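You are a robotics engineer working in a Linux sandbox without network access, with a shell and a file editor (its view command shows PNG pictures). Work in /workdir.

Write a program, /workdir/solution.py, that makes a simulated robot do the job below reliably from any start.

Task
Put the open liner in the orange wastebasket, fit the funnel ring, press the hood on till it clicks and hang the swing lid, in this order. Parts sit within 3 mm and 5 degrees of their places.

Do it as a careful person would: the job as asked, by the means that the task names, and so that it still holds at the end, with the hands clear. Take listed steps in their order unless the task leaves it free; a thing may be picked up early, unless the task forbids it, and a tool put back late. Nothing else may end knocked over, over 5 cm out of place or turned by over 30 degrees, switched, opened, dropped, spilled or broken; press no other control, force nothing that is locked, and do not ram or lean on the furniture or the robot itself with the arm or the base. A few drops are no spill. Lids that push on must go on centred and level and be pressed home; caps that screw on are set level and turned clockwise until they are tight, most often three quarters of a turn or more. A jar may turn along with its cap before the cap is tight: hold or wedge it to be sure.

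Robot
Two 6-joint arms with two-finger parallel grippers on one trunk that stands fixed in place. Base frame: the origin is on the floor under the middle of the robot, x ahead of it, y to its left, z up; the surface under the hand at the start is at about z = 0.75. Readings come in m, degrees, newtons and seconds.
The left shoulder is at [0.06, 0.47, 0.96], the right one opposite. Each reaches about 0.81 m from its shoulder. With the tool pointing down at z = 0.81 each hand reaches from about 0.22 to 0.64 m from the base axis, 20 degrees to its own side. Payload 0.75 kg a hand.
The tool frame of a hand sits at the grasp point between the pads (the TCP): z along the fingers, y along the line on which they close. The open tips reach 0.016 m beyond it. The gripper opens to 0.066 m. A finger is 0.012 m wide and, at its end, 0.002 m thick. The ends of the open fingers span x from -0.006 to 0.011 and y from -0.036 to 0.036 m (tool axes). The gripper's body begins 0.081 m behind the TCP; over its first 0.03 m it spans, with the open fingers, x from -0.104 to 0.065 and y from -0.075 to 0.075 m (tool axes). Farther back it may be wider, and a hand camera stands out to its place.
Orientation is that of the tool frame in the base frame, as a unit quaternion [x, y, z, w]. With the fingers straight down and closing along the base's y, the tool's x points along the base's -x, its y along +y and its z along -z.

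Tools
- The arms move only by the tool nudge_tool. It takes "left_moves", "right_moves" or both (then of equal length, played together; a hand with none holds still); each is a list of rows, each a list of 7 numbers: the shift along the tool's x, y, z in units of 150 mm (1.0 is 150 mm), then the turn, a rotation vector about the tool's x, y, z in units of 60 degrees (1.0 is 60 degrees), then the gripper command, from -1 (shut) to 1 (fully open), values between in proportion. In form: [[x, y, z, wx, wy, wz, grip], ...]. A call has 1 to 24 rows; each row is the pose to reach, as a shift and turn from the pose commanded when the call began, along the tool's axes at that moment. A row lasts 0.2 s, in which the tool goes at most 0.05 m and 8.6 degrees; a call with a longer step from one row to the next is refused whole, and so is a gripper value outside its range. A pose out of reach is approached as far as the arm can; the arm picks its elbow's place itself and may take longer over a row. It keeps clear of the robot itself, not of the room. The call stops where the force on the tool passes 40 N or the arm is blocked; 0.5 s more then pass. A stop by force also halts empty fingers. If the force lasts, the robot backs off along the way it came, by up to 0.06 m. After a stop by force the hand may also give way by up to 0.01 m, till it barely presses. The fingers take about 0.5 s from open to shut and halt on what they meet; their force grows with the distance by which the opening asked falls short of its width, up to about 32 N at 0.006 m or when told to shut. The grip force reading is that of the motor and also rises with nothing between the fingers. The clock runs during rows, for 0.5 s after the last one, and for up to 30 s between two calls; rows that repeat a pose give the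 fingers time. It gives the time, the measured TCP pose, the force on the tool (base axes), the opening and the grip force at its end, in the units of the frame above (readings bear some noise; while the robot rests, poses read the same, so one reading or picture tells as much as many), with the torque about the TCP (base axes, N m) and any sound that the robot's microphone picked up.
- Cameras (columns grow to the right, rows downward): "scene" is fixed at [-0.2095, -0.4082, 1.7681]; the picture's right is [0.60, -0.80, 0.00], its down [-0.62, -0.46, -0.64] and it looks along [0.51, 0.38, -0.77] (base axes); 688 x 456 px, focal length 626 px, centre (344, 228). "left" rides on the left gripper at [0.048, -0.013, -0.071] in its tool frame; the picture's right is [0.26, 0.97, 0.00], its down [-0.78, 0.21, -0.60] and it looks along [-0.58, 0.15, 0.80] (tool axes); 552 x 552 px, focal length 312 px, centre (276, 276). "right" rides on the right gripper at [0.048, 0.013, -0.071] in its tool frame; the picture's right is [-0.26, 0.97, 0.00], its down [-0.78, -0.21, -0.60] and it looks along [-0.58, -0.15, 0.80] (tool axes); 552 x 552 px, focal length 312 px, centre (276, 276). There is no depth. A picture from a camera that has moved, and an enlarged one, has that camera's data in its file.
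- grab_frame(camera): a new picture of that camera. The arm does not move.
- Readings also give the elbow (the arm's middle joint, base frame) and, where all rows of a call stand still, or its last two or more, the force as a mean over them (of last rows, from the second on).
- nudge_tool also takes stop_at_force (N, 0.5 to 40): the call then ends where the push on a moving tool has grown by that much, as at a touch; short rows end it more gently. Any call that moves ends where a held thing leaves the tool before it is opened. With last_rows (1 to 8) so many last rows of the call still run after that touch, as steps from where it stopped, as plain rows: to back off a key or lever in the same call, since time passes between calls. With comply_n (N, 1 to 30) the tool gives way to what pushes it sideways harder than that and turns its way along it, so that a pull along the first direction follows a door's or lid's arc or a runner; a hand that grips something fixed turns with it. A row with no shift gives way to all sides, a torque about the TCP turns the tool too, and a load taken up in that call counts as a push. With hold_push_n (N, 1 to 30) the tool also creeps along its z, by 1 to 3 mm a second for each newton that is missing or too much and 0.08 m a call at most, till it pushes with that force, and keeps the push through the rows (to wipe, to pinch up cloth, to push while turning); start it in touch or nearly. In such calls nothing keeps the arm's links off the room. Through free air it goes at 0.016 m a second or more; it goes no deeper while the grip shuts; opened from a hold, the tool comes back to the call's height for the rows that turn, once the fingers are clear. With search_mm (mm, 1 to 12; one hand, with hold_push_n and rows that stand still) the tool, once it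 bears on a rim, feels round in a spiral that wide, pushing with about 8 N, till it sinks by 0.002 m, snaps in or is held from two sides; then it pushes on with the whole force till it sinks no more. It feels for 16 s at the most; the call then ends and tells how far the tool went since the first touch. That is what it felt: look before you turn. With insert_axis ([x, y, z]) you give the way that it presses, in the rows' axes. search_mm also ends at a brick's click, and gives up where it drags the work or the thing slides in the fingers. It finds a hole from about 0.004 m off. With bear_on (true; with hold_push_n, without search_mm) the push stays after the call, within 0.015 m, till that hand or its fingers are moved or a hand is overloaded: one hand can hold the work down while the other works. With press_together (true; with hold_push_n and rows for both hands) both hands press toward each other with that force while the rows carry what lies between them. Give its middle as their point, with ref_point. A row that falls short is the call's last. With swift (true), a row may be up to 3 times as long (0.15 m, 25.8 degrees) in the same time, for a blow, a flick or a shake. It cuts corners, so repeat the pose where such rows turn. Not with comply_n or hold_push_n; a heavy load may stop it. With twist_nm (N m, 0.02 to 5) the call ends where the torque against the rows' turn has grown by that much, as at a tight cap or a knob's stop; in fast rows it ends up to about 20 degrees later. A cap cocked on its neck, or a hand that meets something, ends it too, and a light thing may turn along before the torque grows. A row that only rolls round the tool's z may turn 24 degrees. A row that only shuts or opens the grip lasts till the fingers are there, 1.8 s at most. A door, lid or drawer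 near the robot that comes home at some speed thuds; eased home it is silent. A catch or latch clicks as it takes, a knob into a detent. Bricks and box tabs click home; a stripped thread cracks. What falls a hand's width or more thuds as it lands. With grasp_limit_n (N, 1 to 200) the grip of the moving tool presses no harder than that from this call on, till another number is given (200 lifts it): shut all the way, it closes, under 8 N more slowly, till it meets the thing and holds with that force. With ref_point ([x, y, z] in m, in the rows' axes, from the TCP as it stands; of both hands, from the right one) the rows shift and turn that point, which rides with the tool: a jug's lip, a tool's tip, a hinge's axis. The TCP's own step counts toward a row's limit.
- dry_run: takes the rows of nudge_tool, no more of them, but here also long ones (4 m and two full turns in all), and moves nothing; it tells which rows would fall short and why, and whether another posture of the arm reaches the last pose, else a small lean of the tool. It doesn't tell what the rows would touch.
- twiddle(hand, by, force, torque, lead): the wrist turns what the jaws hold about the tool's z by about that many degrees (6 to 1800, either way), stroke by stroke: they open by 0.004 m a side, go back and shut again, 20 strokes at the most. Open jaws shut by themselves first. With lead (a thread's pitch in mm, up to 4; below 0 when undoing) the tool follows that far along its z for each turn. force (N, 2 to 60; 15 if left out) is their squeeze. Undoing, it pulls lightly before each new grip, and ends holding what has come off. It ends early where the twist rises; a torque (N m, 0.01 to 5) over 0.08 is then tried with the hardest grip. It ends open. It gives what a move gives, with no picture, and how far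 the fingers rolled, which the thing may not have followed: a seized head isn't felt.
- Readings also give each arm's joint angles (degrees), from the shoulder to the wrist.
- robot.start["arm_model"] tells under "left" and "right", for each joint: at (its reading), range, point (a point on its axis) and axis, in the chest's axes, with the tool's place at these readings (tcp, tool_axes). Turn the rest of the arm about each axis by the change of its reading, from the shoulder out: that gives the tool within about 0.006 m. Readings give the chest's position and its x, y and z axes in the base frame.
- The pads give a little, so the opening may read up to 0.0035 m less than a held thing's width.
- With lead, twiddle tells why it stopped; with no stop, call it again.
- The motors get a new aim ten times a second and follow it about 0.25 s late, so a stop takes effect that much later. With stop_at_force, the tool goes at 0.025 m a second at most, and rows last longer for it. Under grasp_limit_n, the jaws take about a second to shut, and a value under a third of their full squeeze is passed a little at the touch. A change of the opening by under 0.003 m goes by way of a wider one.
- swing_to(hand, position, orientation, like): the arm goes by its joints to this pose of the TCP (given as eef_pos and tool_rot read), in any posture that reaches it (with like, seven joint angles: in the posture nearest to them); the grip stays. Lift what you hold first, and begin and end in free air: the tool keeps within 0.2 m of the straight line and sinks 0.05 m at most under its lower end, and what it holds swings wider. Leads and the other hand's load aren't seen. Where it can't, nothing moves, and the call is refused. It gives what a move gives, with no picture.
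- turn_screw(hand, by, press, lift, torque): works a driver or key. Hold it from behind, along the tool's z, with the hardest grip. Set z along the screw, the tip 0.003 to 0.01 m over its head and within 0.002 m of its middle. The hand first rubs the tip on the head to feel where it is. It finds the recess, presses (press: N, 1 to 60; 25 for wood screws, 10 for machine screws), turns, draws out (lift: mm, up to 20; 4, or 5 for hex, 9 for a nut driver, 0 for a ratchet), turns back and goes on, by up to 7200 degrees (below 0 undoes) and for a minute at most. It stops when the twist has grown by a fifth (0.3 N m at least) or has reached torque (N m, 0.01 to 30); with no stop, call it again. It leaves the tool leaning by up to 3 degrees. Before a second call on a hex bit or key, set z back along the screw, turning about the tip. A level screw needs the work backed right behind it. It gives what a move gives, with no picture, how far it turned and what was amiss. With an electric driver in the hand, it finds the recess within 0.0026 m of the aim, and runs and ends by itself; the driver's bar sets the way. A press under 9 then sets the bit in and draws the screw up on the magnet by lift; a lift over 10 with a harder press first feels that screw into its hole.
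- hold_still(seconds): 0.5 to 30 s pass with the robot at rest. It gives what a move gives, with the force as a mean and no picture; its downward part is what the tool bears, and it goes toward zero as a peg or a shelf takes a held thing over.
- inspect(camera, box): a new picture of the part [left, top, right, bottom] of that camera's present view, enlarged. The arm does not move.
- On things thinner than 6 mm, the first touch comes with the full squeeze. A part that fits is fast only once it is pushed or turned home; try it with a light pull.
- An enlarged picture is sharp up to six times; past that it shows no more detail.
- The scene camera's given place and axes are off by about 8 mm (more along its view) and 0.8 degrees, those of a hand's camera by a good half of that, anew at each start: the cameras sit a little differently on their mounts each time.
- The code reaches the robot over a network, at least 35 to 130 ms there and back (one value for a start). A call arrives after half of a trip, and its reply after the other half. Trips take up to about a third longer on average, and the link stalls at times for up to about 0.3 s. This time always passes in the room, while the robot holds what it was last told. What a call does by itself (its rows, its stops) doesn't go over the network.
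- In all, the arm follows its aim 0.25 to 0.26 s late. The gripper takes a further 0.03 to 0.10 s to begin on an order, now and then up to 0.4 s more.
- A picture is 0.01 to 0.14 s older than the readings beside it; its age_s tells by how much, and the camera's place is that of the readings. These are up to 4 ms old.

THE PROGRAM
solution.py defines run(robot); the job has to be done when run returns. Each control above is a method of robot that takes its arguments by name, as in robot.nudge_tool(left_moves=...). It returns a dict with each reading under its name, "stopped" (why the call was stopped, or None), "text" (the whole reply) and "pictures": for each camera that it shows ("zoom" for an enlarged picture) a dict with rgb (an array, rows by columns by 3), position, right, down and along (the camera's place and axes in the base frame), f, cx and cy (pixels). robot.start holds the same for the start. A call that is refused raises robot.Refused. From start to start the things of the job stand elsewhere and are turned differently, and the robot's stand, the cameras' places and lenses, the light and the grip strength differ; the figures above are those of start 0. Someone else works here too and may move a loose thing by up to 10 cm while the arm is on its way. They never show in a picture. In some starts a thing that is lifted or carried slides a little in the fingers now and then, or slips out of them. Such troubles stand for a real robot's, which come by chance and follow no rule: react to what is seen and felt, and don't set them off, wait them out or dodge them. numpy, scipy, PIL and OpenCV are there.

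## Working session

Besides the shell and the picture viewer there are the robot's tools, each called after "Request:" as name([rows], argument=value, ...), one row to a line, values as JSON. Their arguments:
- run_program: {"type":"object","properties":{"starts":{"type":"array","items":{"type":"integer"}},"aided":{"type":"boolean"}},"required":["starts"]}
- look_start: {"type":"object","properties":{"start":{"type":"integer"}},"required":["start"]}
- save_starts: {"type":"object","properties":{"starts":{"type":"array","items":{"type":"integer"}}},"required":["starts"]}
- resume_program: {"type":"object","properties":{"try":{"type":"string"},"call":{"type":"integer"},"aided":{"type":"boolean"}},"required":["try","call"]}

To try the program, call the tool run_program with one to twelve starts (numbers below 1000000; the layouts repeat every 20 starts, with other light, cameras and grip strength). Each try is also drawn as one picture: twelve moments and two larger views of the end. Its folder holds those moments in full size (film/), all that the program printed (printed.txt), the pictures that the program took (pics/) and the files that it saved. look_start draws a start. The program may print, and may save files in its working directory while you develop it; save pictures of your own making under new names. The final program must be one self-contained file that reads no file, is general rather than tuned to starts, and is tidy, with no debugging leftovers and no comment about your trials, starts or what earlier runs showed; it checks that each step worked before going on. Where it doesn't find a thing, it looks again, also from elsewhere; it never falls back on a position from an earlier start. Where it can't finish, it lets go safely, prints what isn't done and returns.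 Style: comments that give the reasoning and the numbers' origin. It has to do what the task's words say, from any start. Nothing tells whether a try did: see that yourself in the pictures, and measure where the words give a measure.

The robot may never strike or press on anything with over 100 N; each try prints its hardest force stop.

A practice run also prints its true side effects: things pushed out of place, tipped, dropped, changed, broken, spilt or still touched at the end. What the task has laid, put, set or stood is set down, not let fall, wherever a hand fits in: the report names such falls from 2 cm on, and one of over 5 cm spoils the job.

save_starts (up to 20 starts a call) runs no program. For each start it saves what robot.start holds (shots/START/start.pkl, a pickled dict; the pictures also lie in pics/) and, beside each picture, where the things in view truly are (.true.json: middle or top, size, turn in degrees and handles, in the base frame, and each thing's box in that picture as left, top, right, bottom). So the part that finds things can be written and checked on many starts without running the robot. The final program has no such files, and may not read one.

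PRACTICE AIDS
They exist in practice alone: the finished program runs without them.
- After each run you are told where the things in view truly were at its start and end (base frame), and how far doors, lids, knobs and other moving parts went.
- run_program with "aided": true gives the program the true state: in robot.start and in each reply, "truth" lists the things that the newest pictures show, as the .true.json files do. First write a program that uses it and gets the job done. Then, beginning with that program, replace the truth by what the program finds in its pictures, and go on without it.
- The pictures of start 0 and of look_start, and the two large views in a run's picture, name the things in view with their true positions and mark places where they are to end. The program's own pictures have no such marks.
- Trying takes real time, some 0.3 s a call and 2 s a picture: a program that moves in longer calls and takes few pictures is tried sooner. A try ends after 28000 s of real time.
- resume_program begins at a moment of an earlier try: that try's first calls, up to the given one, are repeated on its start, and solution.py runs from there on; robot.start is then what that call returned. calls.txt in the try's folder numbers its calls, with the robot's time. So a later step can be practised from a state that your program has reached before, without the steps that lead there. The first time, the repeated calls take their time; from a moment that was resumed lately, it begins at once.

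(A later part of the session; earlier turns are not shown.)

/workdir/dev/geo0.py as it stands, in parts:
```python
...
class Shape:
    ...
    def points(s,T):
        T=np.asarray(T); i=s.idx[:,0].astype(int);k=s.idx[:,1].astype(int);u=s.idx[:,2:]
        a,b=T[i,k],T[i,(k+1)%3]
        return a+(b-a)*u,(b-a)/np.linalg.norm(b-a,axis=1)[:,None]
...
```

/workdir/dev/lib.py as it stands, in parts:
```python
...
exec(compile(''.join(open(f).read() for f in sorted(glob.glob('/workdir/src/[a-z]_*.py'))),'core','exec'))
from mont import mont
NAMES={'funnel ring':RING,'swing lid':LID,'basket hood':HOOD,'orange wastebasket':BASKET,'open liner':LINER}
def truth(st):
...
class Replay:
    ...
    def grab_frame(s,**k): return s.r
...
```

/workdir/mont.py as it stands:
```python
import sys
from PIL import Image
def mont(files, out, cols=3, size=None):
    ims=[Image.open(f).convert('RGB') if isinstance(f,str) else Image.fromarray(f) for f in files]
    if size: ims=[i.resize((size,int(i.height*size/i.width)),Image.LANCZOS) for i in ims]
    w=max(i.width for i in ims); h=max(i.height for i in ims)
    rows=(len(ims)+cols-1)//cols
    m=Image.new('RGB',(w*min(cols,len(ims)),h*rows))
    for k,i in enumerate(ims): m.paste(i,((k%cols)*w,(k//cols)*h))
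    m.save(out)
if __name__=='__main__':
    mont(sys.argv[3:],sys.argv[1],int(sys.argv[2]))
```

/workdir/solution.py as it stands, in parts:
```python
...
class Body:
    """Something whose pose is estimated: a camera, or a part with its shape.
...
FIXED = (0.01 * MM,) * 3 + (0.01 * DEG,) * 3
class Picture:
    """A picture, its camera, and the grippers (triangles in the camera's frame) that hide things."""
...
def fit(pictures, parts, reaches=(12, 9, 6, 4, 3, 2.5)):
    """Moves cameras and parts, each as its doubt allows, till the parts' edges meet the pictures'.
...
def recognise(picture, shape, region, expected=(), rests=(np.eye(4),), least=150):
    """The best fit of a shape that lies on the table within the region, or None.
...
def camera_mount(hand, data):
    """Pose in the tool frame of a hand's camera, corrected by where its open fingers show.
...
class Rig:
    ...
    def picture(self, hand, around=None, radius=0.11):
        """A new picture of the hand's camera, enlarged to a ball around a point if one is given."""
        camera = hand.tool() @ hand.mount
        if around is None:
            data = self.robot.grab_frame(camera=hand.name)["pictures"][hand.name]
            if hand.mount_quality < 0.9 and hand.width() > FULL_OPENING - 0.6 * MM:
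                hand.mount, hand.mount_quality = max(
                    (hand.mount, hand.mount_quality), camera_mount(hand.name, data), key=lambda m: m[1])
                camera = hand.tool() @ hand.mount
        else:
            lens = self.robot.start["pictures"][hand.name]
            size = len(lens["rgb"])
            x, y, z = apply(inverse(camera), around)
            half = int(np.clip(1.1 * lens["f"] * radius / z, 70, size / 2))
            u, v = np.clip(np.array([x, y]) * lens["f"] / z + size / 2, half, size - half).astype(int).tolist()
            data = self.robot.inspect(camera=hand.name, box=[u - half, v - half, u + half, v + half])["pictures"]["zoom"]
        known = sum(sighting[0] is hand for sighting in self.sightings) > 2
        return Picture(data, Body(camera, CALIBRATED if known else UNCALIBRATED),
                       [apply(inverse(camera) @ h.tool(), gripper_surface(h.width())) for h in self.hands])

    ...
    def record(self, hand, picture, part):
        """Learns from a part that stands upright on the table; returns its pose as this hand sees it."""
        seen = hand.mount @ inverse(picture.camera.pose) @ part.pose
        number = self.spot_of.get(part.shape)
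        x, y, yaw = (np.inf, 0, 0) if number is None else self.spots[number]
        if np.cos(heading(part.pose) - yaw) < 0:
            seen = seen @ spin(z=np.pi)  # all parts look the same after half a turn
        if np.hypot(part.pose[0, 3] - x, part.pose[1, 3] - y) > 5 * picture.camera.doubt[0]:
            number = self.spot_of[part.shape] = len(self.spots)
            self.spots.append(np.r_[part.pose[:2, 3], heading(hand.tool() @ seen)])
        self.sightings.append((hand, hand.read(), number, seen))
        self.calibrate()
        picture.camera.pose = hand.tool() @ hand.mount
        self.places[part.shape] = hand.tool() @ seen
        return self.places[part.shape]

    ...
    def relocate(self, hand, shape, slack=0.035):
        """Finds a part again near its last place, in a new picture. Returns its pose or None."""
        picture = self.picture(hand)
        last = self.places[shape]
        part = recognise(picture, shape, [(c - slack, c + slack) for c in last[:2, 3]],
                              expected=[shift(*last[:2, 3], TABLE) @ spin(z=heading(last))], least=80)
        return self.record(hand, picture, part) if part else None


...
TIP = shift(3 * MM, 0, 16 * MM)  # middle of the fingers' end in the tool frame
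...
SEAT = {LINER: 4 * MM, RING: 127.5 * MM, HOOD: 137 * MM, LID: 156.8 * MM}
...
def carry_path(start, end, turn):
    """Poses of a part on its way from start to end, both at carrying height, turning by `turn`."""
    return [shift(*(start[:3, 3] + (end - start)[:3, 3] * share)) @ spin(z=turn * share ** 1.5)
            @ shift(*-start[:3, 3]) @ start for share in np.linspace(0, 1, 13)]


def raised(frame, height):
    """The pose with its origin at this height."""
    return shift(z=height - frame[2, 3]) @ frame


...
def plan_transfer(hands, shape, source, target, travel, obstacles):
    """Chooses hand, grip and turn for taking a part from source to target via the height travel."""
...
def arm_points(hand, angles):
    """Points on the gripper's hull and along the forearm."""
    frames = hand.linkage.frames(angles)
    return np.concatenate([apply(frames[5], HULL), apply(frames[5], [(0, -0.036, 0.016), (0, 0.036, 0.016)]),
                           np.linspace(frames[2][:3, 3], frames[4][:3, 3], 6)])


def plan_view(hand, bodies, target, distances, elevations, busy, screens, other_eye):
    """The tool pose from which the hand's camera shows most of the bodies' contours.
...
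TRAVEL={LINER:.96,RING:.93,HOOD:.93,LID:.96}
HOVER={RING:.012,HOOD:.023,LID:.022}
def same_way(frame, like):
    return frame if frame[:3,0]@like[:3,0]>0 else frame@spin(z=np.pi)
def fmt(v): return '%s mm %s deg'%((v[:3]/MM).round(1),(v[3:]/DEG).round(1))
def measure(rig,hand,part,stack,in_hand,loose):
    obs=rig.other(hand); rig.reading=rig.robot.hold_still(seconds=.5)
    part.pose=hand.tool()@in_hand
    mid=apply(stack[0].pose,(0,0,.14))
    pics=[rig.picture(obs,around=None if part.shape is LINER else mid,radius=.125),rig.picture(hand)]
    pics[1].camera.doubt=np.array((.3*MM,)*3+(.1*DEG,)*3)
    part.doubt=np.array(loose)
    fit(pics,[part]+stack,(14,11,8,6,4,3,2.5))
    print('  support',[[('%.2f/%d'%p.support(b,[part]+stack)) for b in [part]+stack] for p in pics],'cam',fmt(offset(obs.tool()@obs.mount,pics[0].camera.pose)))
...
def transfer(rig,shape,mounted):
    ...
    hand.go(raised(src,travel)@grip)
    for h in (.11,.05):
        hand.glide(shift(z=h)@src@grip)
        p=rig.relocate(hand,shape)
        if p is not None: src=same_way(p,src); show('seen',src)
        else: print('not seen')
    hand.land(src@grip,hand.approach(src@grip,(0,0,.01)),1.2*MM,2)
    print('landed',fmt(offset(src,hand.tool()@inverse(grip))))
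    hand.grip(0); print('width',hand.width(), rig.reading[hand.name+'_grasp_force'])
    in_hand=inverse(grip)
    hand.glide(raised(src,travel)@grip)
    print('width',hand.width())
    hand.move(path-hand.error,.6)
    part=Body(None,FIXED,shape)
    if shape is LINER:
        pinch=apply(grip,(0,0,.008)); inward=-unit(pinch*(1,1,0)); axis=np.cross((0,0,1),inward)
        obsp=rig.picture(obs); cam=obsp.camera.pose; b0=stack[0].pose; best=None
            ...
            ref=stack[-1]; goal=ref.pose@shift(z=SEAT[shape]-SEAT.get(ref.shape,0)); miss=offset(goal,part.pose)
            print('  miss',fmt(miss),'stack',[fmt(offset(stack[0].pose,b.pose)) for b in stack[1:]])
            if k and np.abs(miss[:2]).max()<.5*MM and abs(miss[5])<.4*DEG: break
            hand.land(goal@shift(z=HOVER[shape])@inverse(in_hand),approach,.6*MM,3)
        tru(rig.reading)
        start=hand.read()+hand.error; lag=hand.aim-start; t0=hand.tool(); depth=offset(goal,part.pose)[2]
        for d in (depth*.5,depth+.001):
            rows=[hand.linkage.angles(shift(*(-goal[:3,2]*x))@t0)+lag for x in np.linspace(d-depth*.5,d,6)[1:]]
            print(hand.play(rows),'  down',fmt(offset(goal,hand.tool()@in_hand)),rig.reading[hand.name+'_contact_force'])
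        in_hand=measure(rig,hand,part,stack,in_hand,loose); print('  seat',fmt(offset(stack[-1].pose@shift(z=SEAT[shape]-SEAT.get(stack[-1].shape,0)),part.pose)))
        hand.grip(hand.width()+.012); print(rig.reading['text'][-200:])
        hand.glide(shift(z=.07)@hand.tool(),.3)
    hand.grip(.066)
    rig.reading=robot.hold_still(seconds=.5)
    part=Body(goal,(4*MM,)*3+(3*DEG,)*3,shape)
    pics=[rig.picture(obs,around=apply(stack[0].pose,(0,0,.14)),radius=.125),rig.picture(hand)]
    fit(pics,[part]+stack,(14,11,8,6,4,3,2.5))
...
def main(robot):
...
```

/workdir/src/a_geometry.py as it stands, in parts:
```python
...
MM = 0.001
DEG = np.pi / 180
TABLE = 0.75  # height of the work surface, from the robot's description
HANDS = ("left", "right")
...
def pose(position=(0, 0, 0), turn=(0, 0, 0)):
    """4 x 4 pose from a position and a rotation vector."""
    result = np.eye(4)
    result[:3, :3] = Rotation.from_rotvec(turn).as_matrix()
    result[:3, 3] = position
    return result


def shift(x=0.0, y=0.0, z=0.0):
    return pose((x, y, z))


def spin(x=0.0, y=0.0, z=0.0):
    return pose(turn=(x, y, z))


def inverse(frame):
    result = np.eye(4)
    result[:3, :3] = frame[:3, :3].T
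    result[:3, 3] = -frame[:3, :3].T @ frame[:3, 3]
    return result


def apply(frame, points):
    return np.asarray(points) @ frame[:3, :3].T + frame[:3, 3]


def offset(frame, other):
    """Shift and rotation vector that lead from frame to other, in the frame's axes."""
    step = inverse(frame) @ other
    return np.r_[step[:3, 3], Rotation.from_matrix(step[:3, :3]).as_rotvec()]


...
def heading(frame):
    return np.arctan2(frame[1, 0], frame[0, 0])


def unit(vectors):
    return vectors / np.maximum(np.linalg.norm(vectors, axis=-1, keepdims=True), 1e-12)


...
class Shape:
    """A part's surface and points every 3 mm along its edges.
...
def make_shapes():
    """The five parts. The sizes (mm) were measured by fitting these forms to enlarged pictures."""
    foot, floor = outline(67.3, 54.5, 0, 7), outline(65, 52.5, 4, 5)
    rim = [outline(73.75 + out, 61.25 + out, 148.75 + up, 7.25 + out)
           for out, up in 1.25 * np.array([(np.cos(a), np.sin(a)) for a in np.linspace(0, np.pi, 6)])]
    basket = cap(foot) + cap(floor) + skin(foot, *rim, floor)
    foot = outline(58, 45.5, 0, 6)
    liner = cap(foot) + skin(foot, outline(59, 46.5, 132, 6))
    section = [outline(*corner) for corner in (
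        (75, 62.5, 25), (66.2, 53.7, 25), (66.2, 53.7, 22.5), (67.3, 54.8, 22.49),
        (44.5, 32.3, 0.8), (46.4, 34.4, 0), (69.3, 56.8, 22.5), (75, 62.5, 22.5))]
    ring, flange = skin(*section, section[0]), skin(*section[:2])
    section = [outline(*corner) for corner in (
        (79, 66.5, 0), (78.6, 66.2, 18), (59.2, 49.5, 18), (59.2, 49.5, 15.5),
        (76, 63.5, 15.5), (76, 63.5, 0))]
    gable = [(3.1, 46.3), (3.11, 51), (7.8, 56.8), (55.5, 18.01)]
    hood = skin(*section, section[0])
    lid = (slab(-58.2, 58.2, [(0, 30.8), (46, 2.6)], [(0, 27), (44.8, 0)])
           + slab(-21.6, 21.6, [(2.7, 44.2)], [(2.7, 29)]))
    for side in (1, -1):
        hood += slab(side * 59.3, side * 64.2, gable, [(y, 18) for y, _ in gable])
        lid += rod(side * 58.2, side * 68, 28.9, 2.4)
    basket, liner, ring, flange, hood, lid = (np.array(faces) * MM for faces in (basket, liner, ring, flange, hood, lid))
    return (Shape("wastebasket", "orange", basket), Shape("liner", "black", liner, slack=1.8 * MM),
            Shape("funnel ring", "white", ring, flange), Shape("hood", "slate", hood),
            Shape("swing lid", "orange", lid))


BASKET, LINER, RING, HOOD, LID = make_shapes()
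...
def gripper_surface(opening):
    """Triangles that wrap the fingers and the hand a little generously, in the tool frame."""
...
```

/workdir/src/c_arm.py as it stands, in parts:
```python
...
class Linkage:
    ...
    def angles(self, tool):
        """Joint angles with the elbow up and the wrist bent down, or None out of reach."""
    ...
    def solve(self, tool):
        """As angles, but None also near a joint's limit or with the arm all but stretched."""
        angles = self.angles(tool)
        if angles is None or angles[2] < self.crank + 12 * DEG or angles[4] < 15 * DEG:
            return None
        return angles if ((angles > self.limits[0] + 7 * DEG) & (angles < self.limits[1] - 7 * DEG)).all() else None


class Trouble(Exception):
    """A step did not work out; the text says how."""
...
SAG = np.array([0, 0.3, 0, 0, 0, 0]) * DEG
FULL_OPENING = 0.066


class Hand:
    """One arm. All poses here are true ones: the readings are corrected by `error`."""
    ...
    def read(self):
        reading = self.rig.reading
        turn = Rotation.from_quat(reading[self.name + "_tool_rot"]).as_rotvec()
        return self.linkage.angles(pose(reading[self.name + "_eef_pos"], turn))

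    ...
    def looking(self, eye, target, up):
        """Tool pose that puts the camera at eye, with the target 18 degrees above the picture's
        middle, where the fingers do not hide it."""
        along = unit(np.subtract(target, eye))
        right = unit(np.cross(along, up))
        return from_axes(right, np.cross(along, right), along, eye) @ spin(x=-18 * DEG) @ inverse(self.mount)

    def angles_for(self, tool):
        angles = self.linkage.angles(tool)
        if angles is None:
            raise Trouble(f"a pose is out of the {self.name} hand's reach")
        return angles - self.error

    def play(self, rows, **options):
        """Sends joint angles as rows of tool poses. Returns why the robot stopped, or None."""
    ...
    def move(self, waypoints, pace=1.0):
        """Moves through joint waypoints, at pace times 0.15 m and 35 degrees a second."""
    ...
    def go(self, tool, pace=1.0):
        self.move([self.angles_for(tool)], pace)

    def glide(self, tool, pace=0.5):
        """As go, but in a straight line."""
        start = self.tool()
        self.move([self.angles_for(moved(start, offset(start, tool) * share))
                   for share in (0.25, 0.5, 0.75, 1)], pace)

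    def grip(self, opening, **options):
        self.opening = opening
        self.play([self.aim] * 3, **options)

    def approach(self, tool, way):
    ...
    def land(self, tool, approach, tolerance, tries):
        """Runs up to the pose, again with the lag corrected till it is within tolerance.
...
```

```bash
cd /workdir; cat > mk.sh <<'EOF'
#!/bin/bash
# no argument: final file; "dev": with diagnostics; other: experiment
cd /workdir
if [ -z "$1" ]; then cat src/[a-z]_*.py | grep -v '#D$' > solution.py
else cat src/[a-z]_*.py dev/exp_base.py dev/$1.py > solution.py; fi
python3 -m py_compile solution.py
EOF
python3 - <<'EOF'
s=open('src/c_arm.py').read()
s=s.replace('''FULL_OPENING = 0.066
''','''FULL_OPENING = 0.066
DOWN = spin(y=np.pi)  # fingers down, closing along y
PARKING = (0.24, 0.45, 1.14)  # high, and ahead of the shoulder (left hand; mirrored for the right)
''')
s=s.replace('''    def grip(self''','''    def drawn_back(self, tool):
        """The waypoint above and behind a pose by which the hand comes and goes, if it is in reach."""
        ways = [self.linkage.solve(shift(z=up) @ tool @ shift(z=-0.05)) for up in (0.07, 0.04, 0.01)]
        return [angles - self.error for angles in ways if angles is not None][:1]

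    def park(self):
        parking = self.angles_for(shift(*np.multiply(PARKING, (1, self.side, 1))) @ DOWN)
        if np.abs(parking - self.aim)[:5].max() > 3 * DEG:
            low = self.tool()[2, 3] < 1.08
            self.move(self.drawn_back(self.tool()) * int(low) + [np.r_[parking[:5], self.aim[5]]])

    def visit(self, tool):
        """Goes to a pose by way of the parking place, where the wide hand has room to roll."""
        self.park()
        goal = self.angles_for(tool)
        self.move([np.r_[self.aim[:5], goal[5]]], 1.2)
        self.move(self.drawn_back(tool) + [goal])

    def grip(self''')
s=s.replace('''        self.play([self.aim] * 3, **options)
''','''        self.play([self.aim] * 4, **options)
''')
open('src/c_arm.py','w').write(s)
s=open('src/a_geometry.py').read()
s=s.replace('''def unit(''','''def same_way(frame, like):
    """The pose, or its half turn (after which all parts look the same), whichever is nearer to like."""
    return frame if frame[:3, 0] @ like[:3, 0] > 0 else frame @ spin(z=np.pi)


def about(point, turn):
    """A turn by a rotation vector about a point."""
    return pose(point, turn) @ shift(*-np.asarray(point))


def unit(''')
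open('src/a_geometry.py','w').write(s)
EOF
cat > src/d_rig.py <<'EOF'


# ---------------------------------------------------------------- seeing with the hands

WORK_AREA = ((0.14, 0.7), (-0.77, 0.63))
# Camera places and the points looked at (left hand; mirrored for the right) for searching the
# table: high, and on the robot's side of the clutter at the back.
LOOKOUTS = [((0.25, 0.42, 1.24), (0.38, 0.4, 0.76)), ((0.25, 0.22, 1.24), (0.4, 0.16, 0.78)),
            ((0.32, 0.1, 1.2), (0.44, -0.02, 0.83)), ((0.38, 0.3, 1.24), (0.5, 0.25, 0.78)),
            ((0.18, 0.3, 1.2), (0.26, 0.2, 0.78)), ((0.36, 0.55, 1.22), (0.45, 0.58, 0.76))]
UNCALIBRATED = (0.01,) * 3 + (3 * DEG,) * 3
CALIBRATED = (4 * MM,) * 3 + (1.2 * DEG,) * 3


class Rig:
    """The robot, its hands and what is known about the parts' places."""

    def __init__(self, robot):
        self.robot, self.reading = robot, robot.start
        self.hands = [Hand(self, name) for name in HANDS]
        self.left, self.right = self.hands
        self.spots = []  # x, y and yaw of each place where a part has stood
        self.spot_of = {}  # part's name -> index of its present spot
        self.sightings = []  # (hand, read joint angles, index of the spot, part in the tool frame)

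    def other(self, hand):
        return self.right if hand is self.left else self.left

    def place(self, shape):
        x, y, yaw = self.spots[self.spot_of[shape.name]]
        return shift(x, y, TABLE) @ spin(z=yaw)

    def rest(self, seconds=0.5):
        self.reading = self.robot.hold_still(seconds=seconds)

    def picture(self, hand, around=None, radius=0.125):
        """A new picture of the hand's camera, enlarged to a ball around a point if one is given."""
        camera = hand.tool() @ hand.mount
        if around is None:
            data = self.robot.grab_frame(camera=hand.name)["pictures"][hand.name]
            if hand.mount_quality < 0.9 and hand.width() > FULL_OPENING - 0.6 * MM:
                hand.mount, hand.mount_quality = max(
                    (hand.mount, hand.mount_quality), camera_mount(hand.name, data), key=lambda m: m[1])
                camera = hand.tool() @ hand.mount
        else:
            lens = self.robot.start["pictures"][hand.name]
            size = len(lens["rgb"])
            x, y, z = apply(inverse(camera), around)
            half = int(np.clip(1.1 * lens["f"] * radius / z, 70, size / 2))
            u, v = np.clip(np.array([x, y]) * lens["f"] / z + size / 2, half, size - half).astype(int).tolist()
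            data = self.robot.inspect(camera=hand.name, box=[u - half, v - half, u + half, v + half])["pictures"]["zoom"]
        known = sum(sighting[0] is hand for sighting in self.sightings) > 2
        return Picture(data, Body(camera, CALIBRATED if known else UNCALIBRATED),
                       [apply(inverse(camera) @ h.tool(), gripper_surface(h.width())) for h in self.hands])

    def calibrate(self):
        """Fits the joints' errors and the spots to the sightings so far.

        Constant joint offsets explain the readings' error to about 1 mm and 0.3 degrees.
        """
        spread = np.tile([0.4, 0.8, 0.8, 2.5, 2.5, 2.5], 2) * DEG

        def misfit(values):
            errors, spots = values[:12].reshape(2, 6), values[12:].reshape(-1, 3)
            return np.concatenate([values[:12] / spread] + [
                offset(shift(*spots[number, :2], TABLE) @ spin(z=spots[number, 2]),
                       hand.linkage.tool(angles + errors[self.hands.index(hand)]) @ seen)
                / np.repeat([1.5 * MM, 0.6 * DEG], 3) for hand, angles, number, seen in self.sightings])

        values = np.concatenate([hand.error for hand in self.hands] + self.spots)
        for _ in range(2):
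            miss = misfit(values)
            weight = (1 + (miss / 2) ** 2) ** -0.25
            jacobian = np.array([misfit(values + 1e-6 * e) - miss for e in np.eye(len(values))]).T / 1e-6
            values = values - np.linalg.lstsq(jacobian * weight[:, None], miss * weight, rcond=1e-9)[0]
        self.left.error, self.right.error = values[:12].reshape(2, 6)
        self.spots = list(values[12:].reshape(-1, 3))

    def record(self, hand, picture, part):
        """Learns from a part that stands upright on the table; returns its pose as this hand sees it."""
        name, seen = part.shape.name, part.pose
        if name in self.spot_of:
            seen = same_way(seen, self.place(part.shape))
            step = offset(self.place(part.shape), seen)
        if (name not in self.spot_of or np.hypot(*step[:2]) > 3 * picture.camera.doubt[0]
                or abs(step[5]) > 3 * picture.camera.doubt[5]):
            self.spot_of[name] = len(self.spots)
            self.spots.append(np.r_[seen[:2, 3], heading(seen)])
        in_tool = hand.mount @ inverse(picture.camera.pose) @ seen
        self.sightings.append((hand, hand.read(), self.spot_of[name], in_tool))
        self.calibrate()
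        picture.camera.pose = hand.tool() @ hand.mount
        print("  seen", hand.name, name, self.spot_of[name], fmt(offset(self.place(part.shape), hand.tool() @ in_tool)))  #D
        return hand.tool() @ in_tool

    def search(self, hand, shapes, looks=1):
        """Looks from one lookout after the other, at least `looks`, till all shapes are found.

        Returns those that were not.
        """
        missing = list(shapes)
        self.other(hand).park()
        hand.park()
        for number, lookout in enumerate(LOOKOUTS):
            if not missing and number >= looks:
                break
            hand.opening = FULL_OPENING
            hand.go(hand.looking(*np.multiply(lookout, (1, hand.side, 1)), up=(-1, 0, 0)))
            picture = self.picture(hand)
            for shape in shapes:
                part = recognise(picture, shape, WORK_AREA)
                if part:
                    self.record(hand, picture, part)
                    missing = [other for other in missing if other is not shape]
        hand.park()
        return missing

    def relocate(self, hand, shape, slack=0.035):
        """Finds a part again near its last place, in a new picture. Returns its pose or None."""
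        picture, last = self.picture(hand), self.place(shape)
        part = recognise(picture, shape, [(c - slack, c + slack) for c in last[:2, 3]], [last], least=80)
        return self.record(hand, picture, part) if part else None
EOF
cat > src/f_job.py <<'EOF'


# ---------------------------------------------------------------- the job

ORDER = (LINER, RING, HOOD, LID)
# Height over its seat at which a part is lined up: a few mm above where it could first catch.
HOVER = {RING: 12 * MM, HOOD: 21 * MM, LID: 21 * MM}
ROUGHLY = (5 * MM,) * 3 + (3 * DEG,) * 3
ON_TOOL = (0.3 * MM,) * 3 + (0.1 * DEG,) * 3  # a camera in the frame of its own hand
WIDE_SEARCH = (14, 11, 8, 6, 4, 3, 2.5)


class Job:
    def __init__(self, robot):
        self.rig = Rig(robot)
        self.stack = BASKET  # the basket with all that is fitted to it, as one shape
        self.fitted = {}  # shape -> pose in the basket's frame
        self.plan = None  # of the part that is in a hand
        self.in_hand = None  # that part's pose in the tool frame

    # ------------------------------------------------------------ finding

    def survey(self):
        """Finds the basket and all parts, from enough places to calibrate both arms as well."""
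        rig, missing = self.rig, []
        for hand, shapes in ((rig.left, [BASKET, LINER, LID]), (rig.right, [BASKET, RING, HOOD])):
            missing += rig.search(hand, shapes, looks=3)
        for shape in missing:
            if shape.name not in rig.spot_of:
                self.find(shape)

    def find(self, shape):
        """Searches the whole table with one hand, then the other."""
        rig = self.rig
        side = rig.place(shape)[1, 3] if shape.name in rig.spot_of else 0
        for hand in sorted(rig.hands, key=lambda hand: -hand.side * side):
            if not rig.search(hand, [shape]):
                return
        raise Trouble(f"the {shape.name} is not to be seen")

    def seat(self, shape, basket):
        """Where the part belongs. The lid goes by the hood, since it hangs in that."""
        base = self.fitted[HOOD] @ shift(z=-SEAT[HOOD]) if shape is LID else np.eye(4)
        return basket @ base @ shift(z=SEAT[shape])

    # ------------------------------------------------------------ fetching

    def post_observer(self, plan):
        """Sends the free hand to where its camera sees the part go in, and looks at the basket."""
        rig, hand, shape = self.rig, plan.hand, plan.shape
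        observer, basket = rig.other(hand), rig.place(BASKET)
        hover = raised(plan.goal, TRAVEL[shape]) if shape is LINER else shift(z=HOVER[shape]) @ plan.goal
        way = carry_path(plan.source, plan.goal, plan.turn, TRAVEL[shape])[6:] + [plan.goal]
        busy = np.concatenate([np.r_[arm_points(hand, hand.linkage.angles(frame @ plan.grip)),
                                     apply(frame, shape.points[::20])] for frame in way])
        # The liner is tall and its slant shows best from the side; the rest is seen from above.
        distances, elevations = ((0.36, 0.42), (25, 35)) if shape is LINER else ((0.27, 0.32), (35, 45, 55))
        view = plan_view(observer, [Body(hover, FIXED, shape), Body(basket, FIXED, self.stack)],
                         apply(basket, (0, 0, 0.16)), distances, elevations, busy,
                         [apply(hover @ plan.grip, gripper_surface(0.005))], (hover @ plan.grip @ hand.mount)[:3, 3])
        if view is None:
            raise Trouble("there is no place from which to watch the basket")
        observer.opening = FULL_OPENING
        observer.visit(view)
        if rig.relocate(observer, self.stack) is None or np.abs(offset(basket, rig.place(BASKET))[:2]).max() > 0.02:
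            raise Trouble("the basket is not where it was")

    def pick(self, plan):
        """Grips the part, looking again on the way down and just before the fingers close."""
        rig, hand, shape = self.rig, plan.hand, plan.shape
        hand.opening = min(FULL_OPENING, (plan.pinch.thickness + 30) * MM)
        hand.visit(raised(plan.source, TRAVEL[shape]) @ plan.grip)
        clear = shape.size[2] - plan.pinch.point[2] * MM + 0.012  # the fingers' end is over the part's top
        hand.glide(shift(z=0.11) @ plan.source @ plan.grip)
        source = rig.relocate(hand, shape)
        if source is None or np.abs(offset(plan.source, same_way(source, plan.source))[:2]).max() > 0.02:
            raise Trouble(f"the {shape.name} is not where it was")
        source = same_way(source, plan.source)
        hand.glide(shift(z=clear) @ source @ plan.grip)
        source = self.confirm(hand, shape, source)
        approach = hand.approach(source @ plan.grip, (0, 0, 0.01))
        approach[0][[0, 3, 4, 5]] *= 0.4  # little sideways travel with the part between the fingers
        hand.land(source @ plan.grip, approach, 1.2 * MM, 3)
        source = self.confirm(hand, shape, source)
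        print("  landed", fmt(offset(source, hand.tool() @ inverse(plan.grip))))  #D
        hand.grip(0)
        print("  width", hand.width(), rig.reading[hand.name + "_grasp_force"])  #D
        self.plan, self.in_hand = plan._replace(source=source), inverse(plan.grip)
        self.check_grip()
        hand.glide(raised(source, TRAVEL[shape]) @ plan.grip)
        self.check_grip()

    def confirm(self, hand, shape, frame):
        """Checks in a new picture that a part still lies at frame; returns the pose refined."""
        picture, part = self.rig.picture(hand), Body(frame, (2 * MM,) * 3 + (0.7 * DEG,) * 3, shape)
        picture.camera.doubt = np.array(ON_TOOL)
        fit([picture], [part], (9, 6, 4, 3))
        support, count = picture.support(part)
        print("  confirm %.2f/%d" % (support, count), fmt(offset(frame, part.pose)))  #D
        if count > 25 and support < 0.55:
            raise Trouble(f"the {shape.name} has been moved")
        return part.pose

    def check_grip(self):
        """The pads give, so the opening reads a little under the part's thickness."""
        thickness, width = self.plan.pinch.thickness * MM, self.plan.hand.width()
        if not max(0.5 * MM, thickness - 5 * MM) < width < thickness + 4 * MM:
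            raise Trouble(f"the {self.plan.shape.name} is not in the fingers")

    def carry(self, goal):
        plan = self.plan
        turn = plan.turn + (heading(goal) - heading(plan.source) - plan.turn + np.pi) % (2 * np.pi) - np.pi
        way = carry_path(plan.source, goal, turn, TRAVEL[plan.shape])
        plan.hand.move([plan.hand.angles_for(frame @ plan.grip) for frame in way], 0.6)
        self.check_grip()

    # ------------------------------------------------------------ fitting

    def measure(self, hand, shape, starts, basket):
        """Fits a part (from the best of several first guesses) and the basket to both hands' pictures.

        Both poses come back as the given hand sees them, so that its readings' error cancels.
        """
        rig = self.rig
        rig.rest()
        middle = None if starts[0][2, 3] > 0.94 and shape is LINER else apply(basket, (0, 0, 0.14))
        pictures = watching, holding = rig.picture(rig.other(hand), middle), rig.picture(hand)
        holding.camera.doubt = np.array(ON_TOOL)
        cameras, best = [picture.camera.pose for picture in pictures], None
        for start in starts:
            watching.camera.pose, holding.camera.pose = cameras
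            bodies = part, stack = Body(start, ROUGHLY, shape), Body(basket, ROUGHLY, self.stack)
            fit(pictures, bodies, WIDE_SEARCH)
            support = min(watching.support(body, bodies)[0] for body in bodies)
            print("  support", [["%.2f/%d" % p.support(b, bodies) for b in bodies] for p in pictures], "cam", fmt(offset(cameras[0], watching.camera.pose)))  #D
            if best is None or support > best[0]:
                best = support, part.pose, stack.pose
            if support > 0.75:
                break
        if best[0] < 0.55:
            raise Trouble(f"the {shape.name} and the basket do not show as they should")
        return best[1:]

    def measure_held(self, basket):
        """As measure, for the part in the hand, which may have swung or slid about the pinch."""
        plan, tool = self.plan, self.plan.hand.tool()
        pinch = apply(tool, (0, 0, 0.008))
        if plan.shape is LINER:
            axis = np.cross((0, 0, 1), (tool @ self.in_hand)[:3, 3] - pinch)
            turns = [unit(axis) * angle * DEG for angle in (21, 13, 29, 5, 37)]
        else:
            turns = [tool[:3, 1] * angle * DEG for angle in (0, -7, 7, -14, 14)]
        return self.measure(plan.hand, plan.shape, [about(pinch, turn) @ tool @ self.in_hand for turn in turns], basket)

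    def feed_liner(self):
        """Held by one wall, the liner hangs askew and is too wide for the basket. So its foot goes
        in first; then the basket's wall rights it, as the hand moves over to that wall."""
        plan, hand = self.plan, self.plan.hand
        hanging, basket = self.measure_held(self.rig.place(BASKET))
        goal = same_way(self.seat(LINER, basket), plan.goal)
        print("  hanging", fmt(offset(goal, hanging)))  #D
        heel = apply(hanging, LINER.points[LINER.points[:, 2] < MM])[:, 2].max()
        over = shift(*(goal - hanging)[:3, 3] * (1, 1, 0)) @ hand.tool()
        entered = shift(z=basket[2, 3] + BASKET.size[2] - 0.018 - heel) @ over
        # The pinch stays 5 mm inward: that leaves room for the outer finger, and the wall springs back.
        home = shift(*unit((goal - goal @ plan.grip @ TIP)[:3, 3] * (1, 1, 0)) * 5 * MM) @ goal @ plan.grip
        hand.glide(over)
        hand.glide(entered, 0.3)
        hand.glide(raised(home, entered[2, 3] - 0.012), 0.2)
        hand.glide(shift(z=0.03) @ home, 0.3)
        approach = hand.approach(home, (0, 0, 0.01))
        approach[0][[0, 3, 4, 5]] *= 0.4
        hand.land(home, approach, 2 * MM, 2)
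        print("  landed", fmt(offset(home @ inverse(plan.grip), hand.tool() @ inverse(plan.grip))))  #D
        return goal, basket

    def fit_part(self):
        """Lines the held part up over its seat by the pictures, lowers it, and checks that it went in."""
        plan, hand, shape = self.plan, self.plan.hand, self.plan.shape
        basket = self.rig.place(BASKET)
        hover = shift(z=HOVER[shape]) @ plan.goal @ plan.grip
        approach = hand.approach(hover, (0, 0, 0.01))
        hand.land(shift(z=8 * MM) @ hover, approach, 1, 1)
        for attempt in range(10):
            held, basket = self.measure_held(basket)
            self.in_hand = inverse(hand.tool()) @ held
            goal = same_way(self.seat(shape, basket), held)
            miss = offset(goal, held)
            print("  in hand", fmt(offset(inverse(plan.grip), self.in_hand)), " miss", fmt(miss))  #D
            if miss[2] < 3 * MM:
                return goal, basket
            if np.abs(miss[:2]).max() < 0.5 * MM and abs(miss[5]) < 0.4 * DEG and miss[2] > HOVER[shape] - 4 * MM:
                self.lower(hand, -goal[:3, 2] * (miss[2] + 1 * MM))
                print("  lowered", fmt(offset(goal, hand.tool() @ self.in_hand)), self.rig.reading[hand.name + "_contact_force"])  #D
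            else:
                hand.land(goal @ shift(z=HOVER[shape]) @ inverse(self.in_hand), approach, 0.5 * MM, 4)
                print("  landed", fmt(offset(goal, hand.tool() @ self.in_hand)))  #D
            self.check_grip()
        raise Trouble(f"the {shape.name} does not go in")

    @staticmethod
    def lower(hand, way):
        """Goes straight on from a landing, with the joints' lag kept as it is."""
        start, lag = hand.tool(), hand.aim - hand.read()
        rows = int(np.linalg.norm(way) / (2 * MM)) + 1
        hand.play([hand.angles_for(shift(*way * share) @ start) + lag for share in np.linspace(0, 1, rows + 1)[1:]])

    def release(self, frame):
        """Opens the fingers by no more than there is room for, and lifts them clear."""
        plan, hand = self.plan, self.plan.hand
        hand.grip(max(hand.width(), plan.pinch.thickness * MM) + 0.01)
        self.plan = None
        hand.glide(shift(z=0.04) @ hand.tool(), 0.25)
        hand.glide(raised(frame, TRAVEL[plan.shape]) @ plan.grip)
        hand.grip(FULL_OPENING)

    def inspect(self, hand, shape, goal, basket):
        """Measures how the part sits; returns its offset from its seat."""
        frame, basket = self.measure(hand, shape, [goal], basket)
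        miss = offset(same_way(self.seat(shape, basket), frame), frame)
        print("  sits", fmt(miss))  #D
        self.rig.rest(); tru(self.rig.reading, shape)  #D
        return miss, inverse(basket) @ frame, basket

    def add_to_stack(self, shape, frame):
        self.fitted[shape] = frame
        top = BASKET if shape is LINER else shape
        self.stack = Shape(BASKET.name, top.colour, np.r_[self.stack.triangles, apply(frame, shape.triangles)],
                           BASKET.painted if shape is LINER else apply(frame, shape.painted))

    def mount(self, shape):
        rig = self.rig
        obstacles = [(other, rig.place(other)) for other in (self.stack, *ORDER)
                     if other is not shape and other not in self.fitted]
        plan = plan_transfer(rig.hands, shape, rig.place(shape), self.seat(shape, rig.place(BASKET)), obstacles)
        if plan is None:
            raise Trouble(f"neither hand can take the {shape.name} to the basket")
        print("==", shape.name, plan.hand.name, plan.pinch, "lean %.0f turn %.0f" % (np.arccos(-plan.grip[2, 2].clip(-1, 1)) / DEG, plan.turn / DEG), rig.reading["time_s"])  #D
        self.post_observer(plan)
        self.pick(plan)
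        self.carry(plan.goal)
        goal, basket = self.feed_liner() if shape is LINER else self.fit_part()
        if shape is HOOD:
            for k in range(6):
                self.lower(plan.hand, np.array((0, 0, -4 * MM)))
                print("  push", rig.reading[plan.hand.name + "_contact_force"], rig.reading.get("heard"), fmt(offset(goal, plan.hand.tool() @ self.in_hand))); tru(rig.reading, HOOD)  #D
                if rig.reading.get("heard"):
                    break
            plan.hand.play([plan.hand.read()] * 2)
        self.release(goal)
        miss, frame, basket = self.inspect(plan.hand, shape, goal, basket)
        self.add_to_stack(shape, frame)
        plan.hand.park()


def run(robot):
    job = Job(robot)
    job.survey()
    for shape in ORDER:
        for attempt in range(3):
            try:
                job.mount(shape)
                break
            except Trouble as trouble:
                print("TROUBLE", trouble)
                if job.plan:
                    return
                for hand in job.rig.hands:
                    hand.glide(shift(z=0.04) @ hand.tool()) if hand.tool()[2, 3] < 0.95 else None
                    hand.park()
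                job.find(shape)
EOF
cat > dev/exp_base.py <<'EOF'

import pickle as _pk, time
class Log:
    """Development wrapper: records every call."""
    def __init__(s, robot):
        s._r = robot; s.start = robot.start; s.Refused = robot.Refused; s.log = [('start', {}, robot.start)]
    def __getattr__(s, name):
        def call(**kw):
            r = getattr(s._r, name)(**kw); s.log.append((name, kw, r))
            if r.get('heard') or r.get('stopped'): print('  !!', len(s.log)-1, name, r.get('heard'), r.get('stopped'))
            return r
        return call
    def save(s): _pk.dump(s.log, open('log.pkl', 'wb'))
def toolT(s,h): return pose(s[h+'_eef_pos'],Rotation.from_quat(s[h+'_tool_rot']).as_rotvec())
_run = run
def run(robot):
    np.set_printoptions(suppress=True, linewidth=200)
    robot = Log(robot)
    try: main(robot)
    finally: robot.save(); print('cpu', round(time.process_time()))
def fmt(v): return '[%s | %s]'%(' '.join('%.1f'%x for x in v[:3]/MM),' '.join('%.1f'%x for x in v[3:]/DEG))
def show(name,T): print(name, (T[:3,3]/MM).round(1), (Rotation.from_matrix(T[:3,:3]).as_euler('xyz')/DEG).round(1))
TN={'liner':'open liner','funnel ring':'funnel ring','hood':'basket hood','swing lid':'swing lid'}
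def tru(r,shape):
    T={t['name']:t for t in r.get('truth',[])}; t=T.get(TN[shape.name]); b=T.get('orange wastebasket')
    if t and b:
        d=spin(z=-b['yaw']*DEG)[:3,:3]@(np.array(t['centre'])-b['centre'])/MM
        print('   TRUE',shape.name,d.round(1),'yaw',(t['yaw']-b['yaw']+90)%180-90 if 'yaw' in t else '','tilt',t.get('tilt',''),b['tilt'],t.get('top_z',''),'basket',b['centre'],b['yaw'])
EOF
echo 'main = _run' > dev/dev.py
python3 - <<'EOF'
s=open('/workdir/dev/lib.py').read()
s=s.replace("from mont import mont","from mont import mont\ndef fmt(v): return '[%s | %s]'%(' '.join('%.1f'%x for x in v[:3]/MM),' '.join('%.1f'%x for x in v[3:]/DEG))")
open('/workdir/dev/lib.py','w').write(s)
EOF
./mk.sh dev
```

```text
(no output)
```

Request:
run_program(starts=[0,16], aided=true)

```text
start 0: the program ran to its end; ended at 144 s after 68 calls; force stops 0; side effects: bin ring is still touched; picture: runs/012_start0/film.png
truly, at the start (base frame, m): open liner middle [0.32, 0.205, 0.808]; desk bin top [0.395, 0.02, 0.754], turned -90.0 degrees; funnel ring middle [0.328, -0.165, 0.762], turned 64.0 degrees; swing lid middle [0.278, 0.473, 0.772], turned -10.0 degrees; basket hood middle [0.351, -0.373, 0.778], turned -87.0 degrees; orange wastebasket middle [0.395, 0.02, 0.825], turned -90.0 degrees; paper cup middle [0.62, 0.12, 0.806], turned -90.0 degrees; spare bin bag middle [0.562, 0.276, 0.757]
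truly, at the end (base frame, m): open liner middle [0.39, 0.023, 0.814]; desk bin top [0.394, 0.023, 0.756], turned -91.0 degrees; funnel ring middle [0.397, -0.061, 0.876], turned -61.0 degrees; swing lid middle [0.278, 0.473, 0.772], turned -10.0 degrees; basket hood middle [0.351, -0.373, 0.778], turned -87.0 degrees; orange wastebasket middle [0.394, 0.025, 0.827], turned -91.0 degrees; paper cup middle [0.62, 0.12, 0.806], turned -90.0 degrees; cleaning cloth middle [0.7, -0.082, 0.753], its own corners [[0.562, 0.038, 0.753], [0.58, -0.218, 0.753], [0.837, -0.202, 0.754], [0.821, 0.056, 0.755]], 100% lying open; sponge middle [0.6, -0.34, 0.766]; spare bin bag middle [0.562, 0.276, 0.757]; empty can middle [0.71, 0.21, 0.807], turned -90.0 degrees
  seen left liner 0 [0.0 0.0 0.4 | 0.1 -0.2 0.0]
  seen left swing lid 1 [0.0 0.0 -2.4 | -0.8 0.1 0.0]
  seen left wastebasket 2 [0.0 0.0 -1.5 | -0.2 -0.4 0.0]
  seen left liner 0 [-1.4 -0.0 5.8 | 0.1 -0.4 0.6]
  seen left wastebasket 2 [0.5 0.9 -2.9 | 0.5 -1.0 -0.3]
  seen right funnel ring 3 [-0.0 0.0 0.2 | -0.0 0.2 -0.0]
  seen right hood 4 [-0.0 0.0 1.2 | -0.4 -0.1 -0.0]
  seen right wastebasket 2 [0.2 0.2 -4.7 | -0.6 0.2 -0.1]
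  seen right funnel ring 3 [-1.0 -0.2 -0.3 | -0.1 0.3 0.0]
  seen right hood 4 [0.2 0.2 3.1 | 0.2 0.1 0.0]
  seen right wastebasket 2 [-0.1 -0.4 -4.9 | -0.1 0.1 -0.0]
== liner left Pinch(point=(0, 46.5, 114), closing=90, thickness=1.5, cost=0) lean 16 turn -3 43.5
  seen right wastebasket 2 [-1.5 0.1 -3.8 | 0.2 0.2 0.3]
  seen left liner 0 [-1.2 -0.3 3.0 | -0.1 0.8 0.2]
  confirm 1.00/78 [-0.0 1.3 0.9 | -0.0 0.0 -0.2]
  confirm 1.00/43 [-0.1 0.7 1.0 | 0.1 0.1 0.0]
  landed [-0.6 -1.1 0.1 | -0.2 -0.0 -0.1]
  width 0.0015 31.8
  support [['0.85/206', '0.95/255'], ['0.88/96', '0.00/0']] cam [2.2 1.4 0.4 | -0.5 0.6 -0.9]
  hanging [2.6 40.1 192.7 | 19.0 -1.2 1.8]
  landed [-2.4 2.1 1.5 | 0.2 0.6 -0.3]
  support [['0.98/85', '0.94/278'], ['0.56/123', '0.90/150']] cam [2.6 2.1 0.5 | -0.7 0.3 -0.7]
  sits [0.1 1.5 -0.0 | -1.4 -1.9 0.1]
   TRUE liner [  1.  -4. -13.] yaw  tilt  0 0.886 basket [0.395, 0.02, 0.825] -90.0
== funnel ring right Pinch(point=(67.5, 0, 17), closing=0, thickness=11, cost=0.0) lean 16 turn 26 106.8
  seen left wastebasket 2 [1.1 1.7 -0.0 | 0.2 0.0 0.0]
  seen right funnel ring 3 [-2.0 0.2 0.3 | 0.1 0.0 -0.0]
  confirm 0.98/242 [-0.3 -0.1 1.0 | -0.0 -0.3 -0.0]
  confirm 0.97/185 [-0.1 -0.1 -0.1 | 0.1 -0.0 0.1]
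  landed [0.0 1.1 -0.4 | 0.1 -0.0 0.1]
  width 0.0135 31.9
TROUBLE the funnel ring is not in the fingers
cpu 22

start 16: the program ran to its end; ended at 138 s after 70 calls; force stops 0; side effects: bin ring is still touched; bin ring does not stay where it was left; picture: runs/012_start16/film.png
truly, at the start (base frame, m): open liner middle [0.32, 0.205, 0.808]; desk bin top [0.32, 0.033, 0.754], turned 56.0 degrees; funnel ring middle [0.381, -0.215, 0.762], turned 166.0 degrees; swing lid middle [0.296, 0.324, 0.772], turned 1.0 degrees; basket hood middle [0.364, -0.389, 0.778], turned 6.0 degrees; orange wastebasket middle [0.32, 0.033, 0.825], turned 56.0 degrees; paper cup middle [0.62, 0.12, 0.806], turned -90.0 degrees
truly, at the end (base frame, m): open liner middle [0.32, 0.036, 0.812]; funnel ring middle [0.324, 0.037, 0.899], turned -123.0 degrees; swing lid middle [0.296, 0.324, 0.772], turned 1.0 degrees; basket hood middle [0.364, -0.389, 0.778], turned 6.0 degrees; orange wastebasket middle [0.32, 0.033, 0.825], turned 56.0 degrees; paper cup middle [0.62, 0.12, 0.806], turned -90.0 degrees
  seen left liner 0 [-0.0 0.0 0.1 | 0.0 -0.2 0.0]
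  seen left swing lid 1 [-0.0 0.0 -3.3 | 0.7 0.1 -0.0]
  seen left wastebasket 2 [0.0 0.0 -2.9 | -1.1 2.0 -0.0]
  seen left swing lid 1 [0.4 -0.4 0.6 | 0.4 0.0 0.0]
  seen right funnel ring 3 [0.0 0.0 0.2 | -0.0 -0.1 0.0]
  seen right hood 4 [-0.0 -0.0 1.4 | 0.7 -2.7 -0.0]
  seen right wastebasket 2 [0.2 -0.1 -5.4 | 0.1 0.2 -0.1]
  seen right funnel ring 3 [-0.2 1.3 1.1 | -0.1 -0.3 0.1]
  seen right hood 4 [-0.1 -0.3 3.2 | 0.4 0.4 -0.1]
  seen right wastebasket 2 [0.4 -1.3 -2.9 | -0.6 -0.7 -1.6]
  seen right funnel ring 3 [0.1 0.4 1.9 | -0.0 0.1 -0.1]
== liner left Pinch(point=(0, 46.5, 114), closing=90, thickness=1.5, cost=0) lean 8 turn -36 42.8
  seen right wastebasket 2 [-0.8 0.2 -2.9 | 0.6 -0.2 -0.0]
  seen left liner 0 [-2.4 -0.1 5.0 | -0.0 -0.0 0.3]
  confirm 1.00/64 [0.3 0.7 0.4 | -0.0 -0.6 0.1]
  confirm 0.96/45 [0.5 0.1 -0.3 | -0.1 -0.1 -0.0]
  landed [-2.3 -0.4 1.9 | -0.3 0.5 0.0]
  width 0.0015 31.4
  support [['0.61/262', '0.92/225'], ['0.85/89', '0.00/0']] cam [3.8 2.4 -0.8 | -0.8 0.9 -1.6]
  support [['0.82/157', '0.92/224'], ['0.89/90', '0.00/0']] cam [3.6 2.6 -2.1 | -1.1 0.8 -2.0]
  hanging [-2.9 36.1 196.9 | 19.3 -1.2 2.1]
  landed [-0.3 -1.9 2.6 | -0.2 0.3 0.2]
  support [['0.96/139', '0.67/232'], ['0.57/132', '0.97/144']] cam [-0.3 -1.3 1.9 | -1.0 0.7 -0.5]
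  sits [2.1 0.1 2.0 | -0.5 0.5 -0.8]
   TRUE liner [  2.5   1.7 -13. ] yaw  tilt  0 0.886 basket [0.32, 0.033, 0.825] 56.0
== funnel ring right Pinch(point=(67.5, 0, 17), closing=0, thickness=11, cost=0.0) lean 0 turn 72 97.8
  seen left wastebasket 2 [1.2 2.5 -1.5 | -0.4 -0.6 0.1]
  seen right funnel ring 3 [-0.7 0.9 1.2 | -0.3 -0.3 0.1]
  confirm 0.99/218 [-0.2 -0.1 0.7 | -0.1 0.1 0.0]
  confirm 0.99/182 [0.1 -0.2 -0.0 | -0.2 0.2 -0.0]
  landed [0.1 0.2 -1.0 | 0.2 -0.3 -0.2]
  width 0.0132 32.5
  support [['0.30/427', '0.66/281'], ['0.76/117', '0.47/36']] cam [4.1 -5.5 0.6 | -0.4 -0.9 0.5]
  support [['0.16/397', '0.64/303'], ['0.47/118', '0.92/13']] cam [6.6 -3.8 2.1 | -0.3 -1.0 0.1]
  support [['0.19/427', '0.47/320'], ['0.68/114', '0.79/112']] cam [2.1 -3.3 2.5 | 0.1 -0.8 0.8]
  support [['0.15/411', '0.48/317'], ['0.46/112', '0.67/93']] cam [2.4 1.9 4.5 | -0.3 -0.2 -0.3]
  support [['0.18/420', '0.50/325'], ['0.25/103', '0.93/106']] cam [0.7 2.6 6.2 | 0.5 -0.3 0.6]
TROUBLE the funnel ring and the basket do not show as they should
cpu 24
```

```bash
cd /workdir; for r in runs/012*; do echo $r; grep -v '^  seen' $r/printed.txt | cut -c1-170; done
```

```text
runs/012_start0
== liner left Pinch(point=(0, 46.5, 114), closing=90, thickness=1.5, cost=0) lean 16 turn -3 43.5
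  confirm 1.00/78 [-0.0 1.3 0.9 | -0.0 0.0 -0.2]
  confirm 1.00/43 [-0.1 0.7 1.0 | 0.1 0.1 0.0]
  landed [-0.6 -1.1 0.1 | -0.2 -0.0 -0.1]
  width 0.0015 31.8
  support [['0.85/206', '0.95/255'], ['0.88/96', '0.00/0']] cam [2.2 1.4 0.4 | -0.5 0.6 -0.9]
  hanging [2.6 40.1 192.7 | 19.0 -1.2 1.8]
  landed [-2.4 2.1 1.5 | 0.2 0.6 -0.3]
  support [['0.98/85', '0.94/278'], ['0.56/123', '0.90/150']] cam [2.6 2.1 0.5 | -0.7 0.3 -0.7]
  sits [0.1 1.5 -0.0 | -1.4 -1.9 0.1]
   TRUE liner [  1.  -4. -13.] yaw  tilt  0 0.886 basket [0.395, 0.02, 0.825] -90.0
== funnel ring right Pinch(point=(67.5, 0, 17), closing=0, thickness=11, cost=0.0) lean 16 turn 26 106.8
  confirm 0.98/242 [-0.3 -0.1 1.0 | -0.0 -0.3 -0.0]
  confirm 0.97/185 [-0.1 -0.1 -0.1 | 0.1 -0.0 0.1]
  landed [0.0 1.1 -0.4 | 0.1 -0.0 0.1]
  width 0.0135 31.9
TROUBLE the funnel ring is not in the fingers
cpu 22
runs/012_start16
== liner left Pinch(point=(0, 46.5, 114), closing=90, thickness=1.5, cost=0) lean 8 turn -36 42.8
  confirm 1.00/64 [0.3 0.7 0.4 | -0.0 -0.6 0.1]
  confirm 0.96/45 [0.5 0.1 -0.3 | -0.1 -0.1 -0.0]
  landed [-2.3 -0.4 1.9 | -0.3 0.5 0.0]
  width 0.0015 31.4
  support [['0.61/262', '0.92/225'], ['0.85/89', '0.00/0']] cam [3.8 2.4 -0.8 | -0.8 0.9 -1.6]
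  support [['0.82/157', '0.92/224'], ['0.89/90', '0.00/0']] cam [3.6 2.6 -2.1 | -1.1 0.8 -2.0]
  hanging [-2.9 36.1 196.9 | 19.3 -1.2 2.1]
  landed [-0.3 -1.9 2.6 | -0.2 0.3 0.2]
  support [['0.96/139', '0.67/232'], ['0.57/132', '0.97/144']] cam [-0.3 -1.3 1.9 | -1.0 0.7 -0.5]
  sits [2.1 0.1 2.0 | -0.5 0.5 -0.8]
   TRUE liner [  2.5   1.7 -13. ] yaw  tilt  0 0.886 basket [0.32, 0.033, 0.825] 56.0
== funnel ring right Pinch(point=(67.5, 0, 17), closing=0, thickness=11, cost=0.0) lean 0 turn 72 97.8
  confirm 0.99/218 [-0.2 -0.1 0.7 | -0.1 0.1 0.0]
  confirm 0.99/182 [0.1 -0.2 -0.0 | -0.2 0.2 -0.0]
  landed [0.1 0.2 -1.0 | 0.2 -0.3 -0.2]
  width 0.0132 32.5
  support [['0.30/427', '0.66/281'], ['0.76/117', '0.47/36']] cam [4.1 -5.5 0.6 | -0.4 -0.9 0.5]
  support [['0.16/397', '0.64/303'], ['0.47/118', '0.92/13']] cam [6.6 -3.8 2.1 | -0.3 -1.0 0.1]
  support [['0.19/427', '0.47/320'], ['0.68/114', '0.79/112']] cam [2.1 -3.3 2.5 | 0.1 -0.8 0.8]
  support [['0.15/411', '0.48/317'], ['0.46/112', '0.67/93']] cam [2.4 1.9 4.5 | -0.3 -0.2 -0.3]
  support [['0.18/420', '0.50/325'], ['0.25/103', '0.93/106']] cam [0.7 2.6 6.2 | 0.5 -0.3 0.6]
TROUBLE the funnel ring and the basket do not show as they should
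cpu 24
```

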